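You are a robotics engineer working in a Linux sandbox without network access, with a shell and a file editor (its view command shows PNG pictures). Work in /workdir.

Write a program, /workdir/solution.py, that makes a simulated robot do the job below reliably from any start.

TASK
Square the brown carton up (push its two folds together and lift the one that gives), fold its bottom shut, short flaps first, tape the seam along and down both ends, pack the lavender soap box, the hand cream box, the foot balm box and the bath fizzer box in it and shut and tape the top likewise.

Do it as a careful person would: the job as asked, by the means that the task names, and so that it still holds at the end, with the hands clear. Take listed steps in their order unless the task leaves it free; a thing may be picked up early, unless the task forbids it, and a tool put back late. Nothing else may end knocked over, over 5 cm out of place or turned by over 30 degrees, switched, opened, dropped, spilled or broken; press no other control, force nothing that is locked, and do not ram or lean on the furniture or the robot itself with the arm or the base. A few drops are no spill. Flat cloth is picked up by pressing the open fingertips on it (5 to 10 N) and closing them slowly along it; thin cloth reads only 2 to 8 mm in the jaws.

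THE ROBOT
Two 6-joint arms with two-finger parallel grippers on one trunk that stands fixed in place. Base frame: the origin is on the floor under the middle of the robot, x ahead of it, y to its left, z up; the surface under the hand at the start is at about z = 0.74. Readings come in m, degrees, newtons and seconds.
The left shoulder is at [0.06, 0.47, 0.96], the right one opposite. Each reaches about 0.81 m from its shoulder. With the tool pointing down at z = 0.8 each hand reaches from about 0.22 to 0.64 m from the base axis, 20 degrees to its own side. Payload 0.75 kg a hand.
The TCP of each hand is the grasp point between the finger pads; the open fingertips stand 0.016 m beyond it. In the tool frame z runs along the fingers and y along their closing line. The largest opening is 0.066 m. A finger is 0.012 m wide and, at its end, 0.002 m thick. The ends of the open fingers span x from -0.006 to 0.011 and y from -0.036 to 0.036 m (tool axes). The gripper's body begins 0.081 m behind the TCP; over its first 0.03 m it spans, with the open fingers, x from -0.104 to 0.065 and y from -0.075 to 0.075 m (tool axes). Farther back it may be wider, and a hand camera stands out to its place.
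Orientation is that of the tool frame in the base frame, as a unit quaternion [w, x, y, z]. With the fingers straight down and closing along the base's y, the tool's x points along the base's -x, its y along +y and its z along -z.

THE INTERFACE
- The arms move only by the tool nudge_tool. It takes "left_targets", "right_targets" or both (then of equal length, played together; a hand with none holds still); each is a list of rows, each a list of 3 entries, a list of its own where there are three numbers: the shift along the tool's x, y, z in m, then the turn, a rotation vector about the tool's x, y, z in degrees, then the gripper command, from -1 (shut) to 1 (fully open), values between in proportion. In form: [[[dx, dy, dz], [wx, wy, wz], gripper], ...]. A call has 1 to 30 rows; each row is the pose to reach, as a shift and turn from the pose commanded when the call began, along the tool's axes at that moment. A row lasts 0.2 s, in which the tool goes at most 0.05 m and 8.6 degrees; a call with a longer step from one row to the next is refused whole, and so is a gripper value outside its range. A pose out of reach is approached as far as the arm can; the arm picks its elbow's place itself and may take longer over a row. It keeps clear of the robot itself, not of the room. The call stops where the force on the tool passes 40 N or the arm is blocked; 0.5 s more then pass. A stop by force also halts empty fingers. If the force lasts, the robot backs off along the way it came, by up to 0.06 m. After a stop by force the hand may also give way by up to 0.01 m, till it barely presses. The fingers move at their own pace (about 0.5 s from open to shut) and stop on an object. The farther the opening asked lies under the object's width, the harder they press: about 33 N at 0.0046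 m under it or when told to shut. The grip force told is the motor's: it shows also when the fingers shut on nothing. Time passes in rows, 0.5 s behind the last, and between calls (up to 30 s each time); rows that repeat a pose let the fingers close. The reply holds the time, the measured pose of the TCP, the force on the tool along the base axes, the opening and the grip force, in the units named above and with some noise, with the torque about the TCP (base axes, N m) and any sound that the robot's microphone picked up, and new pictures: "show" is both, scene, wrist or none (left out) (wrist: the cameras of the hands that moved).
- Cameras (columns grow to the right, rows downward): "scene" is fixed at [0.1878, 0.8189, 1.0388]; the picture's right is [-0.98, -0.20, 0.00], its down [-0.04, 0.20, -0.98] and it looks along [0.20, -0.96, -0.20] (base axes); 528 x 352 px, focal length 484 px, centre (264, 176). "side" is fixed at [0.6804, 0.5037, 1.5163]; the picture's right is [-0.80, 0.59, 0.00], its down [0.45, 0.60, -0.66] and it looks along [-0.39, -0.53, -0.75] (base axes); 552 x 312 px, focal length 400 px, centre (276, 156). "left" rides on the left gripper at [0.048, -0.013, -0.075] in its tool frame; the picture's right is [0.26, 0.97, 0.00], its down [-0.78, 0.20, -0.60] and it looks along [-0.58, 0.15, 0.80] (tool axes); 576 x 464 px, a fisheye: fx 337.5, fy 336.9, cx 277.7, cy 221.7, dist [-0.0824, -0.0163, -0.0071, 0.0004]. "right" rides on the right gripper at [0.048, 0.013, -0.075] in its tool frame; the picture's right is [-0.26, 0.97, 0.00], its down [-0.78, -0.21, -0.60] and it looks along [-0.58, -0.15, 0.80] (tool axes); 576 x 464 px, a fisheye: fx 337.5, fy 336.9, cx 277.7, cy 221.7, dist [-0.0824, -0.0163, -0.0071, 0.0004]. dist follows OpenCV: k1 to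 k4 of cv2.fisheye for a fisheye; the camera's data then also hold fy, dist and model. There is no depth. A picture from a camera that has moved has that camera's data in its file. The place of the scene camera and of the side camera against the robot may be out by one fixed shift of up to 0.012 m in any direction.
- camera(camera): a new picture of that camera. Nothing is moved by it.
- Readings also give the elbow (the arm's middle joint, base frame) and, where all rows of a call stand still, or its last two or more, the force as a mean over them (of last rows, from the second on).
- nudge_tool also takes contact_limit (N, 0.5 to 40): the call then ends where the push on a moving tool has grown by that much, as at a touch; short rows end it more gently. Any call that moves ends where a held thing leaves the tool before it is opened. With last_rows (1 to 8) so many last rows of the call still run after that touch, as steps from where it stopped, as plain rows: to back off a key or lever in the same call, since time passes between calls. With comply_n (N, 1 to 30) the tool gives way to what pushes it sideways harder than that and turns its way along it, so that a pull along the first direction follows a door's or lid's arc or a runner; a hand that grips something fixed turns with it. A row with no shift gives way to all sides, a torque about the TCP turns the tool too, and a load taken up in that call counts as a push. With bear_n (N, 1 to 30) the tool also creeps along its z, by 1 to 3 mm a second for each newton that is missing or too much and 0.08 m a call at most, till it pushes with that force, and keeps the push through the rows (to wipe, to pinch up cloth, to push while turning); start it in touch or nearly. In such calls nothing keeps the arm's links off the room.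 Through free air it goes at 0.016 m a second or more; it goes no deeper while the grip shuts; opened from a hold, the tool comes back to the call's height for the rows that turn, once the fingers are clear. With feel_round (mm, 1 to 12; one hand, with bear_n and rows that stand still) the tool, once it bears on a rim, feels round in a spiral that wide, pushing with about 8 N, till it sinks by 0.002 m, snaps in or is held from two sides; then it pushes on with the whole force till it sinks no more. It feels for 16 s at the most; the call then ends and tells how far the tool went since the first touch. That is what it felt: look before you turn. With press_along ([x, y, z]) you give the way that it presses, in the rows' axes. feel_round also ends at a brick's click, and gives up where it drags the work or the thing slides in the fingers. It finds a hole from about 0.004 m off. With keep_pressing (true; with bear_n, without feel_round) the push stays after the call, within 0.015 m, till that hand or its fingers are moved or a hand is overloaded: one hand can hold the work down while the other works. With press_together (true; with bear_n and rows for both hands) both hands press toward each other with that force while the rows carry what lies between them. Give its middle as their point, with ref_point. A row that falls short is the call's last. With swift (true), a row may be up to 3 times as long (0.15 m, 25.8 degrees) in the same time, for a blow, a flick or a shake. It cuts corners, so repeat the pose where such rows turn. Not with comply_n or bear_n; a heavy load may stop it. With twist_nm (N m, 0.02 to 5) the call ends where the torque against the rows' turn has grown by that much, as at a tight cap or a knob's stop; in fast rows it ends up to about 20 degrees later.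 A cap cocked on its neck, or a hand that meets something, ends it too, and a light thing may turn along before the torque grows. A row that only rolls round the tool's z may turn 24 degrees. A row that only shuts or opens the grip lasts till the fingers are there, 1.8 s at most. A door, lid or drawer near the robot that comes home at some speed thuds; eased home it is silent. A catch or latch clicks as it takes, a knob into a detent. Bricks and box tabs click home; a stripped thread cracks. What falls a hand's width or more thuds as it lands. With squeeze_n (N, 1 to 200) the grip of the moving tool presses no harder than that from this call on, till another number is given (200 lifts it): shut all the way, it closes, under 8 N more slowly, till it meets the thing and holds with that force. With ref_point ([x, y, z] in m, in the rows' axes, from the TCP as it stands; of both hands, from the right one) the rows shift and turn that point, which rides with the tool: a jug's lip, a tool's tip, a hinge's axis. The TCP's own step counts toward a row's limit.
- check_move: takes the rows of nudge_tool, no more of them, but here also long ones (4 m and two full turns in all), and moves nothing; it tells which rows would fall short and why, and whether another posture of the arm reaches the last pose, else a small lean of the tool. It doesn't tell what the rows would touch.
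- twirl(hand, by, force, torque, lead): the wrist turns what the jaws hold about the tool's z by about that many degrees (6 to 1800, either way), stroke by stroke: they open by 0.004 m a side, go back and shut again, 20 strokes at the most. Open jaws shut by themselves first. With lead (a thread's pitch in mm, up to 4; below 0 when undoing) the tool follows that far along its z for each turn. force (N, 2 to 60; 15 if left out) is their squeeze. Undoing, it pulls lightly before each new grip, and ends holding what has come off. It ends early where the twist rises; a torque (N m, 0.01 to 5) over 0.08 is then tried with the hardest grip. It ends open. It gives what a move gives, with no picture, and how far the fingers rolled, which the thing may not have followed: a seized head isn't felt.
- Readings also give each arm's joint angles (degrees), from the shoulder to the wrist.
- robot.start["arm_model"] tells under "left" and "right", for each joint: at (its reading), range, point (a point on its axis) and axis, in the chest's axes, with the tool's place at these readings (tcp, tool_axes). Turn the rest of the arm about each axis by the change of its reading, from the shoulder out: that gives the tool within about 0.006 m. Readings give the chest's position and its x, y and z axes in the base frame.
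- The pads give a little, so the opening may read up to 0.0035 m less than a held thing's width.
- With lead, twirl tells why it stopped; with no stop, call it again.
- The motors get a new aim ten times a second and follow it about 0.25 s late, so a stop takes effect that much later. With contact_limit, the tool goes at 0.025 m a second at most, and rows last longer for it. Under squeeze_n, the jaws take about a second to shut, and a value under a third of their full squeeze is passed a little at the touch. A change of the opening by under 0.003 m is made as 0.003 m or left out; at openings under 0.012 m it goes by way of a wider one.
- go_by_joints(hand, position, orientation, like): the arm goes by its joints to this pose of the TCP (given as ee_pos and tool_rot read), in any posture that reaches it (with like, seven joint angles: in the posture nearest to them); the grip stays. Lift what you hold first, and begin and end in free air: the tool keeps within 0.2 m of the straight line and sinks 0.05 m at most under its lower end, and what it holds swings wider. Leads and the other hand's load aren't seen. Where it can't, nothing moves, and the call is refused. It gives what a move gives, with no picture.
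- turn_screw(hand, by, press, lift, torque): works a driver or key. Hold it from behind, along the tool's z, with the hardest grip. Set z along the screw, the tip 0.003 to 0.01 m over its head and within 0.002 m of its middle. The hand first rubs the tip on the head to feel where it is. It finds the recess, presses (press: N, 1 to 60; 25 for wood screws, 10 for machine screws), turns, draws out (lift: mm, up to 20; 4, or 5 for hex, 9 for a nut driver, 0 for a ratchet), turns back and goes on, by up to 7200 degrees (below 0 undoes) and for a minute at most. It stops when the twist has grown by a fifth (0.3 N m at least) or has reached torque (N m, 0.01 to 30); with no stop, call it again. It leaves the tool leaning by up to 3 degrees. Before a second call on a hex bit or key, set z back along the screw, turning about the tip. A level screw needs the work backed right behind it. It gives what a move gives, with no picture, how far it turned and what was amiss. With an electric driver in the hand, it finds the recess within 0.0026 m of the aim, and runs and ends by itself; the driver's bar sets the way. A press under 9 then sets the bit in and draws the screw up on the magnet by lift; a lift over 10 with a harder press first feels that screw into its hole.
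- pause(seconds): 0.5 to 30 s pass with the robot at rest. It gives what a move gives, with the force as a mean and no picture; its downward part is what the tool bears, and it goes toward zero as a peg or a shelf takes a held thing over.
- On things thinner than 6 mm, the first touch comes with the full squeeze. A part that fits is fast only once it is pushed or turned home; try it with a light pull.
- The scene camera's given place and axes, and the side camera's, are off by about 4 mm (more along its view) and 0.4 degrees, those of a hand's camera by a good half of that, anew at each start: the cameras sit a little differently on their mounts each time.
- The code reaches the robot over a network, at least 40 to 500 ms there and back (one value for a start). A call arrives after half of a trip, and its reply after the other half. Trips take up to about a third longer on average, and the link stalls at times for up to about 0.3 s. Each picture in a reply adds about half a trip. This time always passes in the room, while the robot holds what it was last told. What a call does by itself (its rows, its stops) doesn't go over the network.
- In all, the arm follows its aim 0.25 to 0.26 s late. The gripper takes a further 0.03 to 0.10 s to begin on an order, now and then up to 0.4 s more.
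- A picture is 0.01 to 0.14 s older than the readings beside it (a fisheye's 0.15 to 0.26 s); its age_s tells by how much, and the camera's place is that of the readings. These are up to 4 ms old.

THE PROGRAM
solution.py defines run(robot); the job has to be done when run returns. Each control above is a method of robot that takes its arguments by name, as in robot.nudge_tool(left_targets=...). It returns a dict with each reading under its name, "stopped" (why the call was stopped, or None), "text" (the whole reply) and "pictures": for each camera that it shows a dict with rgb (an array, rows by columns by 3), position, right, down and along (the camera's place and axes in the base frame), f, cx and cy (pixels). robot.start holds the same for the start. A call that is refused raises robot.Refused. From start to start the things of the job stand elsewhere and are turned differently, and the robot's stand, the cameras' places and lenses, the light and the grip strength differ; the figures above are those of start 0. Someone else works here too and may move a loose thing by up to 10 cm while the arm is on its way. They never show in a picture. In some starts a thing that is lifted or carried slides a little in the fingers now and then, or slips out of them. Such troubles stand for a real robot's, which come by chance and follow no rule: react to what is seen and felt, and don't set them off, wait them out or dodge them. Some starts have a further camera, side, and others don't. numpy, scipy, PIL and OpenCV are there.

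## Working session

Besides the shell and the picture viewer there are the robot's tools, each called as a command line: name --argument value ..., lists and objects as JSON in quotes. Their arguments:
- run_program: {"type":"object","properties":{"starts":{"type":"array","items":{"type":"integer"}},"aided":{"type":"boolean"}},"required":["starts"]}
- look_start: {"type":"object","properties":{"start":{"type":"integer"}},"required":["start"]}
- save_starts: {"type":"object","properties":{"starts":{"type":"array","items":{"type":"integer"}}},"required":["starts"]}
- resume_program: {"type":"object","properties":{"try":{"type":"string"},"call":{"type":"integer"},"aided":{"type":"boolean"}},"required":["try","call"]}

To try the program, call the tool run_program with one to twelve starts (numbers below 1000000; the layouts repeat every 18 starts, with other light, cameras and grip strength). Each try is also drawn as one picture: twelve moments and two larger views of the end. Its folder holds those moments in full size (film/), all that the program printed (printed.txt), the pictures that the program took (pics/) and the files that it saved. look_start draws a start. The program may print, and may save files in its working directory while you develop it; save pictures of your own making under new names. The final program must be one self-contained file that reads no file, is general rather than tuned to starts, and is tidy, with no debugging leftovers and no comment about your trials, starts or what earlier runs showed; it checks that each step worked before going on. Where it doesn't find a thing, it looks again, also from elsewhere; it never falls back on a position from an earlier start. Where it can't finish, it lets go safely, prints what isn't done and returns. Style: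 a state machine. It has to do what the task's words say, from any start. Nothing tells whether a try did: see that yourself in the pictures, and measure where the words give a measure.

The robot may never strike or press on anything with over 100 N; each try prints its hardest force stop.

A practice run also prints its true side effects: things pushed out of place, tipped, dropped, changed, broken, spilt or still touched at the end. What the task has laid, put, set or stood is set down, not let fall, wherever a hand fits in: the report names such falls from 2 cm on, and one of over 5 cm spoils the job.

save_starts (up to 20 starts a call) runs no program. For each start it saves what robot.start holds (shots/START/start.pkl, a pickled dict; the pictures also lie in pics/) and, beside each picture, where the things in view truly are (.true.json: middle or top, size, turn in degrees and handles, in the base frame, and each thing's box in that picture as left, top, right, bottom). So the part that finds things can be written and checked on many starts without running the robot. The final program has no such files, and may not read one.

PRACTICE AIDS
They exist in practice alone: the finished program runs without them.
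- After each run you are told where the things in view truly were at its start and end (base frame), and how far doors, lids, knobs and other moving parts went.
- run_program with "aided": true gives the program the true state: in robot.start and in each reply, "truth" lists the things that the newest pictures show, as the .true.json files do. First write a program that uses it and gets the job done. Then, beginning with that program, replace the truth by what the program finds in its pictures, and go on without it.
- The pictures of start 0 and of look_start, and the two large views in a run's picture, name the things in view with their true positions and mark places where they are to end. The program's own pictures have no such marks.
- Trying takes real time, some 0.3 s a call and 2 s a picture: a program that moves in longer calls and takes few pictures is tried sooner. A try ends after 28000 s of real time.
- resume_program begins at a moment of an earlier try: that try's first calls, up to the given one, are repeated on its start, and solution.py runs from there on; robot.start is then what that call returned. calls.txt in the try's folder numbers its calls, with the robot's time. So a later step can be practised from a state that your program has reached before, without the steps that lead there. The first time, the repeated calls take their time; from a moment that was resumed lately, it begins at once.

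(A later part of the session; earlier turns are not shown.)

View /workdir/tmp/a.png

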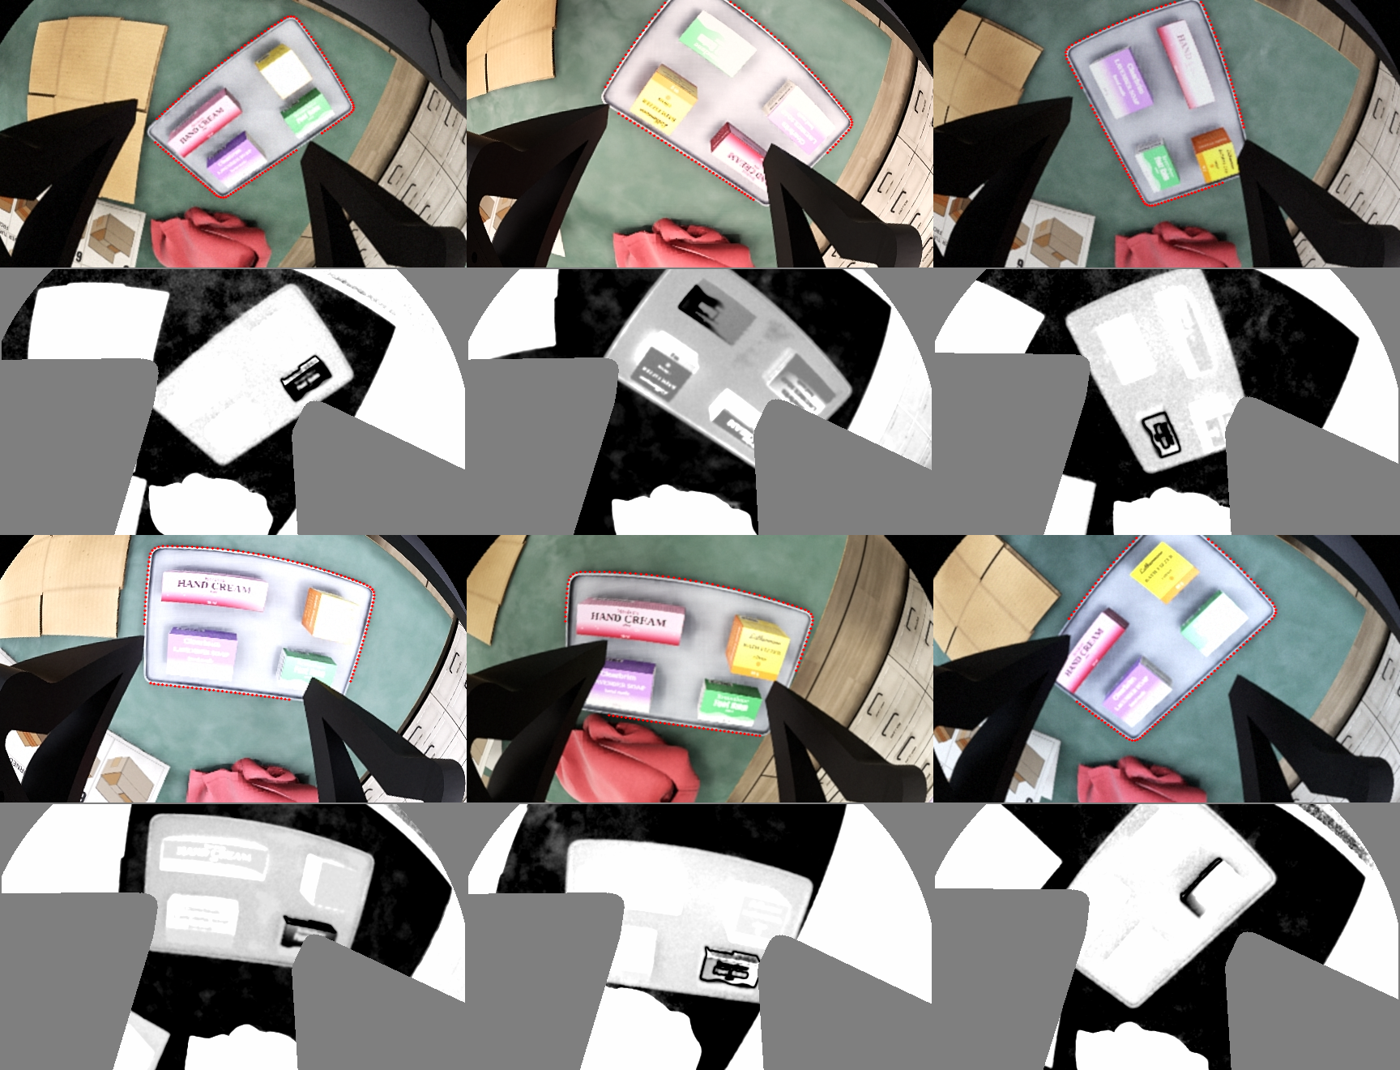

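```bash
cd /workdir; ls src dev tmp | head -150; wc -l src/*
```

```text
dev:
e1.py
e10.py
e11.py
e12.py
e13.py
e14.py
e15.py
e16.py
e17.py
e18.py
e19.py
e2.py
e20.py
e21.py
e22.py
e23.py
e24.py
e25.py
e26.py
e27.py
e28.py
e29.py
e3.py
e30.py
e31.py
e32.py
e33.py
e34.py
e35.py
e36.py
e4.py
e5.py
e6.py
e7.py
e8.py
e9.py
fake.py
gunlab.py
kin.py
lab.py
pnp.py
rig.py
sol.py
sol_old.py
vis.py

src:
10_geometry.py
20_motion.py
25_space.py
30_camera.py
40_flat.py
50_views.py
65_gun.py
80_job.py

tmp:
004_start10.pkl
004_start15.pkl
006_start1.pkl
a.png
b.png
build.sh
c1.py
c2.py
c3.py
c4.py
col.py
crop.py
cropl.sh
g1.py
g2.py
k1.py
k2.py
kp.py
lag.py
m_left0.png
m_left1.png
m_right0.png
m_right1.png
m_scene0.png
m_scene1.png
m_side0.png
m_side1.png
mont.py
o.txt
out.sh
p1.py
plan.py
scan1.py
summ.py
t1.py
t2.py
t3.py
use.sh
  156 src/10_geometry.py
  231 src/20_motion.py
  124 src/25_space.py
  195 src/30_camera.py
   98 src/40_flat.py
   75 src/50_views.py
   71 src/65_gun.py
   59 src/80_job.py
 1009 total
```

```bash
cd /workdir; cat src/10_geometry.py src/20_motion.py
```

```text
import re
from itertools import groupby, product

import cv2
import numpy as np
from scipy.ndimage import map_coordinates
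from scipy.optimize import least_squares, minimize
from scipy.spatial import cKDTree
from scipy.spatial.transform import Rotation

TABLE = 0.74
HANDS = ("left", "right")


class Trouble(Exception):
    """A step did not work and cannot be put right where it stands."""


# ---------------------------------------------------------------- geometry

def vec(*values):
    return np.array(values, float)


def unit(v):
    return v / np.linalg.norm(v, axis=-1, keepdims=True)


def wrap(angle):
    return (angle + 180) % 360 - 180


def cos_sin(angle):
    return np.cos(np.radians(angle)), np.sin(np.radians(angle))


def rot_x(angle):
    c, s = cos_sin(angle)
    return np.array([[1, 0, 0], [0, c, -s], [0, s, c]])


def rot_y(angle):
    c, s = cos_sin(angle)
    return np.array([[c, 0, s], [0, 1, 0], [-s, 0, c]])


def rot_z(angle):
    c, s = cos_sin(angle)
    return np.array([[c, -s, 0], [s, c, 0], [0, 0, 1]])


def from_rotvec(v):
    return Rotation.from_rotvec(v, degrees=True).as_matrix()


def to_rotvec(R):
    return Rotation.from_matrix(R).as_rotvec(degrees=True)


class Pose:
    """A rigid placement. pose @ pose composes, pose @ points maps points."""

    def __init__(self, p=(0, 0, 0), R=None):
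        self.p = np.array(p, float)
        self.R = np.eye(3) if R is None else R

    def __matmul__(self, other):
        if isinstance(other, Pose):
            return Pose(self.p + self.R @ other.p, self.R @ other.R)
        return self.p + np.asarray(other, float) @ self.R.T

    def inv(self):
        return Pose(-self.R.T @ self.p, self.R.T)

    def shifted(self, *shift):
        return Pose(self.p + np.ravel(shift), self.R)

    def toward(self, other, t):
        return Pose(self.p + t * (other.p - self.p), self.R @ from_rotvec(t * to_rotvec(self.R.T @ other.R)))

    def gap(self, other):
        """Distance and angle to another pose."""
        return np.linalg.norm(other.p - self.p), np.linalg.norm(to_rotvec(self.R.T @ other.R))

    @property
    def yaw(self):
        return np.degrees(np.arctan2(self.R[1, 0], self.R[0, 0]))


def on_table(x, y, yaw):
    return Pose((x, y, TABLE), rot_z(yaw))


def aim(heading, tilt=0.0, roll=0.0):
    """Tool axes: fingers tilted from straight down toward a heading, then rolled about themselves."""
    return rot_z(heading) @ rot_y(-tilt) @ np.diag([-1.0, 1, -1]) @ rot_z(roll)


def placed(point, R, at):
    """The tool pose that brings a point of the tool to a place."""
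    return Pose(np.array(at, float) - R @ np.array(point, float), R)


# -------------------------------------------------------------- kinematics

SHOULDER = {"left": vec(0.06, 0.47, 0.96), "right": vec(0.06, -0.47, 0.96)}
JOINT_SIGN = {"left": vec(-1, 1, 1, -1, 1, -1), "right": vec(1, 1, 1, 1, 1, 1)}
JOINT_RANGE = np.array([[-175, 175], [-104, 70], [2, 178], [-175, 175], [-105, 126], [-175, 175]], float)
UPPER_ARM, FOREARM, HAND = vec(0.06, 0, 0.3), 0.3, 0.2


def links(hand, q):
    """Elbow, wrist and tool pose at these joint angles."""
    elbow = SHOULDER[hand] + rot_z(q[0]) @ rot_y(q[1]) @ UPPER_ARM
    forearm = rot_z(q[0]) @ rot_y(q[1] + q[2])
    wrist = elbow + FOREARM * forearm[:, 2]
    R = forearm @ rot_z(q[3]) @ rot_y(q[4]) @ rot_z(q[5])
    return elbow, wrist, Pose(wrist + HAND * R[:, 2], R)


def forward(hand, q):
    return links(hand, q)[2]


def inverse(hand, pose, near=None):
    """Joint angles for a tool pose, in the posture nearest to `near`; None if out of reach."""
    w = pose.p - HAND * pose.R[:, 2] - SHOULDER[hand]
    upper, span = np.linalg.norm(UPPER_ARM), np.linalg.norm(w)
    if not 0.05 < span < upper + FOREARM - 1e-3:
        return None
    crook = np.arctan2(UPPER_ARM[0], UPPER_ARM[2])
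    at_shoulder = np.arccos((upper ** 2 + span ** 2 - FOREARM ** 2) / (2 * upper * span))
    at_elbow = np.arccos((upper ** 2 + FOREARM ** 2 - span ** 2) / (2 * upper * FOREARM))
    arm = np.degrees([np.arctan2(w[1], w[0]),
                      np.arctan2(np.hypot(w[0], w[1]), w[2]) - at_shoulder - crook,
                      np.pi - at_elbow + crook])
    M = (rot_z(arm[0]) @ rot_y(arm[1] + arm[2])).T @ pose.R
    wrist = np.degrees([np.arctan2(M[1, 2], M[0, 2]), np.arccos(np.clip(M[2, 2], -1, 1)), np.arctan2(M[2, 1], -M[2, 0])])
    if near is None:
        return np.r_[arm, wrist]
    postures = [np.r_[arm, near[3:] + wrap(x - near[3:])] for x in (wrist, wrist * (1, -1, 1) + (180, 0, 180))]
    return min(postures, key=lambda q: np.abs(q - near).sum())


def joint_margin(q):
    """Degrees left to the nearest joint stop."""
    return -99.0 if q is None else min((q - JOINT_RANGE[:, 0]).min(), (JOINT_RANGE[:, 1] - q).min())


def gravity_load(hand, q):
    """The arm's own weight as torque about the shoulder and the elbow."""
    elbow, wrist, tool = links(hand, q)
    out = vec(*cos_sin(q[0]), 0)
    masses = [(0.8, (SHOULDER[hand] + elbow) / 2), (0.7, (elbow + wrist) / 2), (0.9, wrist + 0.08 * tool.R[:, 2])]
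    return (9.8 * sum(m * (c - SHOULDER[hand]) @ out for m, c in masses),
            9.8 * sum(m * (c - elbow) @ out for m, c in masses[1:]))


# ------------------------------------------------------------------ motion

ROW_TIME, ROW_SHIFT, ROW_TURN = 0.2, 0.04, 6.5
STRAIGHT_WRIST = 14
OPEN, SHUT = 0.066, 0.0
FINGERTIP = vec(0.004, 0, 0.016)
JOINT_STIFFNESS = vec(1.25, 4.0, 3.5, 0.7, 1.5, 0.5)  # N m a degree


class Arm:
    """One arm. Poses are true ones; `errors` tells how the motors' readings differ from them."""

    def __init__(self, hand, reply):
        self.hand = hand
        self.errors = np.zeros(15)
        self.reply = reply
        self.sent = self.read_pose()
        self.opening = OPEN
        self.load = np.zeros((0, 3))
        self.trim = np.zeros(6)
        self.drift = np.zeros(6)
        self.gains = np.ones(3)
        self.q = self.joints()

    def read_pose(self):
        w, x, y, z = self.reply[self.hand + "_tool_rot"]
        return Pose(self.reply[self.hand + "_ee_pos"], Rotation.from_quat([x, y, z, w]).as_matrix())

    def read_joints(self):
        told = np.delete(self.reply[self.hand + "_joint angles"], 2) * JOINT_SIGN[self.hand]
        q = inverse(self.hand, self.read_pose(), told)
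        return q if q is not None and np.abs(q - told).max() < 1 else told

    def joints(self):
        return self.read_joints() + self.errors[:6]

    def place(self, q):
        return forward(self.hand, q).shifted(self.errors[6:9])

    def solve(self, pose, near=None):
        return inverse(self.hand, pose.shifted(-self.errors[6:9]), near)

    @property
    def pose(self):
        """Where the tool is."""
        return self.place(self.joints())

    @property
    def target(self):
        """Where the tool was last asked to be."""
        return self.place(self.q)

    @property
    def width(self):
        return self.reply[self.hand + "_width"]

    @property
    def force(self):
        return np.array(self.reply[self.hand + "_ft_force"])

    def slopes(self, q, point):
        """How a point of the tool moves with each joint, in m a radian."""
        return np.array([self.place(q + e) @ point - self.place(q) @ point for e in 0.01 * np.eye(6)]) / np.radians(0.01)

    def give(self, q, force, point):
        """How far the soft joints have to be overdriven to push with this force at a point of the tool."""
        return self.slopes(q, point) @ force / JOINT_STIFFNESS

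    def stiffness(self, point):
        """The force it takes to displace a point of the tool, in N a metre."""
        slopes = self.slopes(self.q, point)
        return np.linalg.inv(slopes.T @ (np.radians(1 / JOINT_STIFFNESS)[:, None] * slopes))

    def pushing(self, pose, force, point=FINGERTIP):
        """The pose to ask for so that the tool, held at `pose`, pushes with this force."""
        q = self.solve(pose, self.q)
        return pose if q is None else self.place(q + self.give(q, force, point))

    def lag(self, q):
        """How far the joints are expected to rest from their command, by weight and friction."""
        shoulder, elbow = gravity_load(self.hand, q)
        sag = vec(0, 0.09 * shoulder - 0.05, -0.07 * elbow, 0.3, 0.2, -0.1)
        friction = vec(0.05, 0.15 + 0.05 * abs(shoulder), 0.2, 0.1, 0.15, 0.1)
        return sag - friction * self.drift

    def command(self, q):
        """The pose to send so that the joints come to q."""
        self.drift = np.clip(self.drift + (q - self.q) / 0.25, -1, 1)
        self.q = q
        return forward(self.hand, q - self.errors[:6] - self.lag(q) + self.trim)

    def astray(self):
        """Whether the tool is farther from its command than soft joints can explain."""
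        distance, angle = self.read_pose().gap(self.sent)
        return distance > 0.07 or angle > 14

    def halted(self, sent):
        """Take over the pose at which a call was stopped."""
        self.sent = sent
        q = inverse(self.hand, sent, self.read_joints())
        q = (self.read_joints() if q is None else q) + self.errors[:6] - self.trim
        self.q = q + self.lag(q)


class Rig:
    """The two arms and their cameras."""

    def __init__(self, robot):
        self.robot = robot
        self.arms = {hand: Arm(hand, robot.start) for hand in HANDS}
        self.left, self.right = self.arms["left"], self.arms["right"]
        self.mounts = {hand: self.arms[hand].read_pose().inv() @ camera_pose(robot.start["pictures"][hand])
                       for hand in HANDS}

    def call(self, name, **arguments):
        reply = getattr(self.robot, name)(**arguments)
        for arm in self.arms.values():
            if arm.hand + "_ee_pos" in reply:
                arm.reply = reply
        return reply

    def wait(self, seconds=0.5):
        self.call("pause", seconds=seconds)

    def look(self, hand):
        """A picture from a hand's camera."""
        return View(self.call("camera", camera=hand)["pictures"][hand], self.arms[hand])

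    def play(self, tracks, **options):
        """Run rows of (joints, opening) for one or both hands. Returns why it stopped, or None."""
        count = len(next(iter(tracks.values())))
        for first in range(0, count, 24):
            rows, sent = {}, {}
            for hand, track in tracks.items():
                arm, part = self.arms[hand], track[first:first + 24]
                sent[hand] = [arm.sent] + [arm.command(q) for q, _ in part]
                steps = [arm.sent.inv() @ pose for pose in sent[hand][1:]]
                rows[hand + "_targets"] = [[s.p.tolist(), to_rotvec(s.R).tolist(), float(np.clip(2 * w / OPEN - 1, -1, 1))]
                                           for s, (_, w) in zip(steps, part)]
                arm.sent, arm.opening = sent[hand][-1], part[-1][1]
            reply = self.call("nudge_tool", **rows, **options)
            stopped = reply["stopped"]
            if not stopped and any(self.arms[hand].astray() for hand in tracks):
                stopped = "a row fell short"
            if stopped:
                for hand in tracks:
                    self.arms[hand].halted(self.stopped_at(self.arms[hand], sent[hand], reply["text"]))
                return stopped
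        return None

    @staticmethod
    def stopped_at(arm, poses, text):
        """The commanded pose after a stop: the measured one, or the point on the rows' line nearest to it."""
        here = arm.read_pose()
        row = re.search(r"in row (\d+)", text)
        if "on the row's line" not in text or not row:
            return here
        poses, nearest = poses[:int(row.group(1)) + 1], []
        for a, b in zip(poses, poses[1:]):
            step = b.p - a.p
            nearest.append(a.toward(b, np.clip((here.p - a.p) @ step / (step @ step + 1e-12), 0, 1)))
        return min(nearest, key=lambda pose: np.linalg.norm(pose.p - here.p))

    def move(self, left=None, right=None, speed=0.12, turn=30.0, hold=0, opening=None, **options):
        """Straight lines through poses (one, or a list) for one or both hands, in step with each other."""
        paths = {hand: path if isinstance(path, list) else [path]
                 for hand, path in zip(HANDS, (left, right)) if path is not None}
        tracks = {hand: [] for hand in paths}
        last = {hand: self.arms[hand].target for hand in paths}
        for k in range(max(map(len, paths.values()))):
            goal = {hand: path[min(k, len(path) - 1)] for hand, path in paths.items()}
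            distance, angle = np.max([last[hand].gap(goal[hand]) for hand in paths], axis=0)
            count = max(1, int(np.ceil(max(distance / min(speed * ROW_TIME, ROW_SHIFT * 0.8),
                                           angle / min(turn * ROW_TIME, ROW_TURN)) - 1e-3)))
            for hand, track in tracks.items():
                arm = self.arms[hand]
                for i in range(count):
                    q = arm.solve(last[hand].toward(goal[hand], (i + 1) / count), track[-1][0] if track else arm.q)
                    if joint_margin(q - arm.errors[:6] if q is not None else None) < 0:
                        raise Trouble(f"the {hand} hand cannot reach {np.round(goal[hand].p, 3)}")
                    track.append((q, arm.opening if opening is None else opening))
            last = goal
        return self.play({hand: track + track[-1:] * hold for hand, track in tracks.items()}, **options)

    def swing(self, hand, postures, pace=1.0):
        """Go by the joints through these postures. Rows cannot be trusted near a straight wrist, so that is skipped."""
        arm, track = self.arms[hand], []
        last = arm.q
        for q in postures:
            fine = [arm.place(last + (q - last) * t) for t in np.linspace(0, 1, 9)]
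            distance, angle = 8 * np.max([a.gap(b) for a, b in zip(fine, fine[1:])], axis=0)
            count = int(np.ceil(max(distance / (ROW_SHIFT * 0.8), angle / ROW_TURN, np.abs(q - last).max() / 8, 1) / pace))
            track += [last + (q - last) * (i + 1) / count for i in range(count)]
            last = q
        for straight, part in groupby(track, lambda q: abs(q[4] - arm.errors[4]) < STRAIGHT_WRIST):
            part = list(part)
            stopped = (self.jump(hand, part[-1]) if straight or abs(arm.q[4] - arm.errors[4]) < 4
                       else self.play({hand: [(q, arm.opening) for q in part]}))
            if stopped:
                return stopped
        return None

    def grip(self, hand, opening, hold=4, **options):
        return self.play({hand: [(self.arms[hand].q, opening)] * hold}, **options)

    def settle(self, *hands, within=0.0015):
        """In free air: trim the command till the tool rests where it was asked to."""
        for _ in range(4):
            off = [self.arms[hand] for hand in hands]
            off = [arm for arm in off if np.any(np.array(arm.pose.gap(arm.target)) > (within, 0.7))]
            if not off:
                return
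            for arm in off:
                arm.trim = np.clip(arm.trim + 0.8 * (arm.q - arm.joints()), -2.5, 2.5)
            self.play({arm.hand: [(arm.q, arm.opening)] * 2 for arm in off})

    def jump(self, hand, q):
        """In free air: let the robot go to a posture near by. This also makes the commanded pose known again."""
        arm = self.arms[hand]
        arm.trim = np.zeros(6)
        arm.sent = arm.command(q)
        x, y, z, w = Rotation.from_matrix(arm.sent.R).as_quat()
        like = np.insert((q - arm.errors[:6]) * JOINT_SIGN[hand], 2, 0)
        reply = self.call("go_by_joints", hand=hand, position=arm.sent.p.tolist(),
                          orientation=[float(v) for v in (w, x, y, z)], like=like.tolist())
        if reply["stopped"] or np.abs(arm.joints() - q).max() > 10:
            arm.halted(arm.read_pose())
            return reply["stopped"] or "the arm took another posture"
        return None
```

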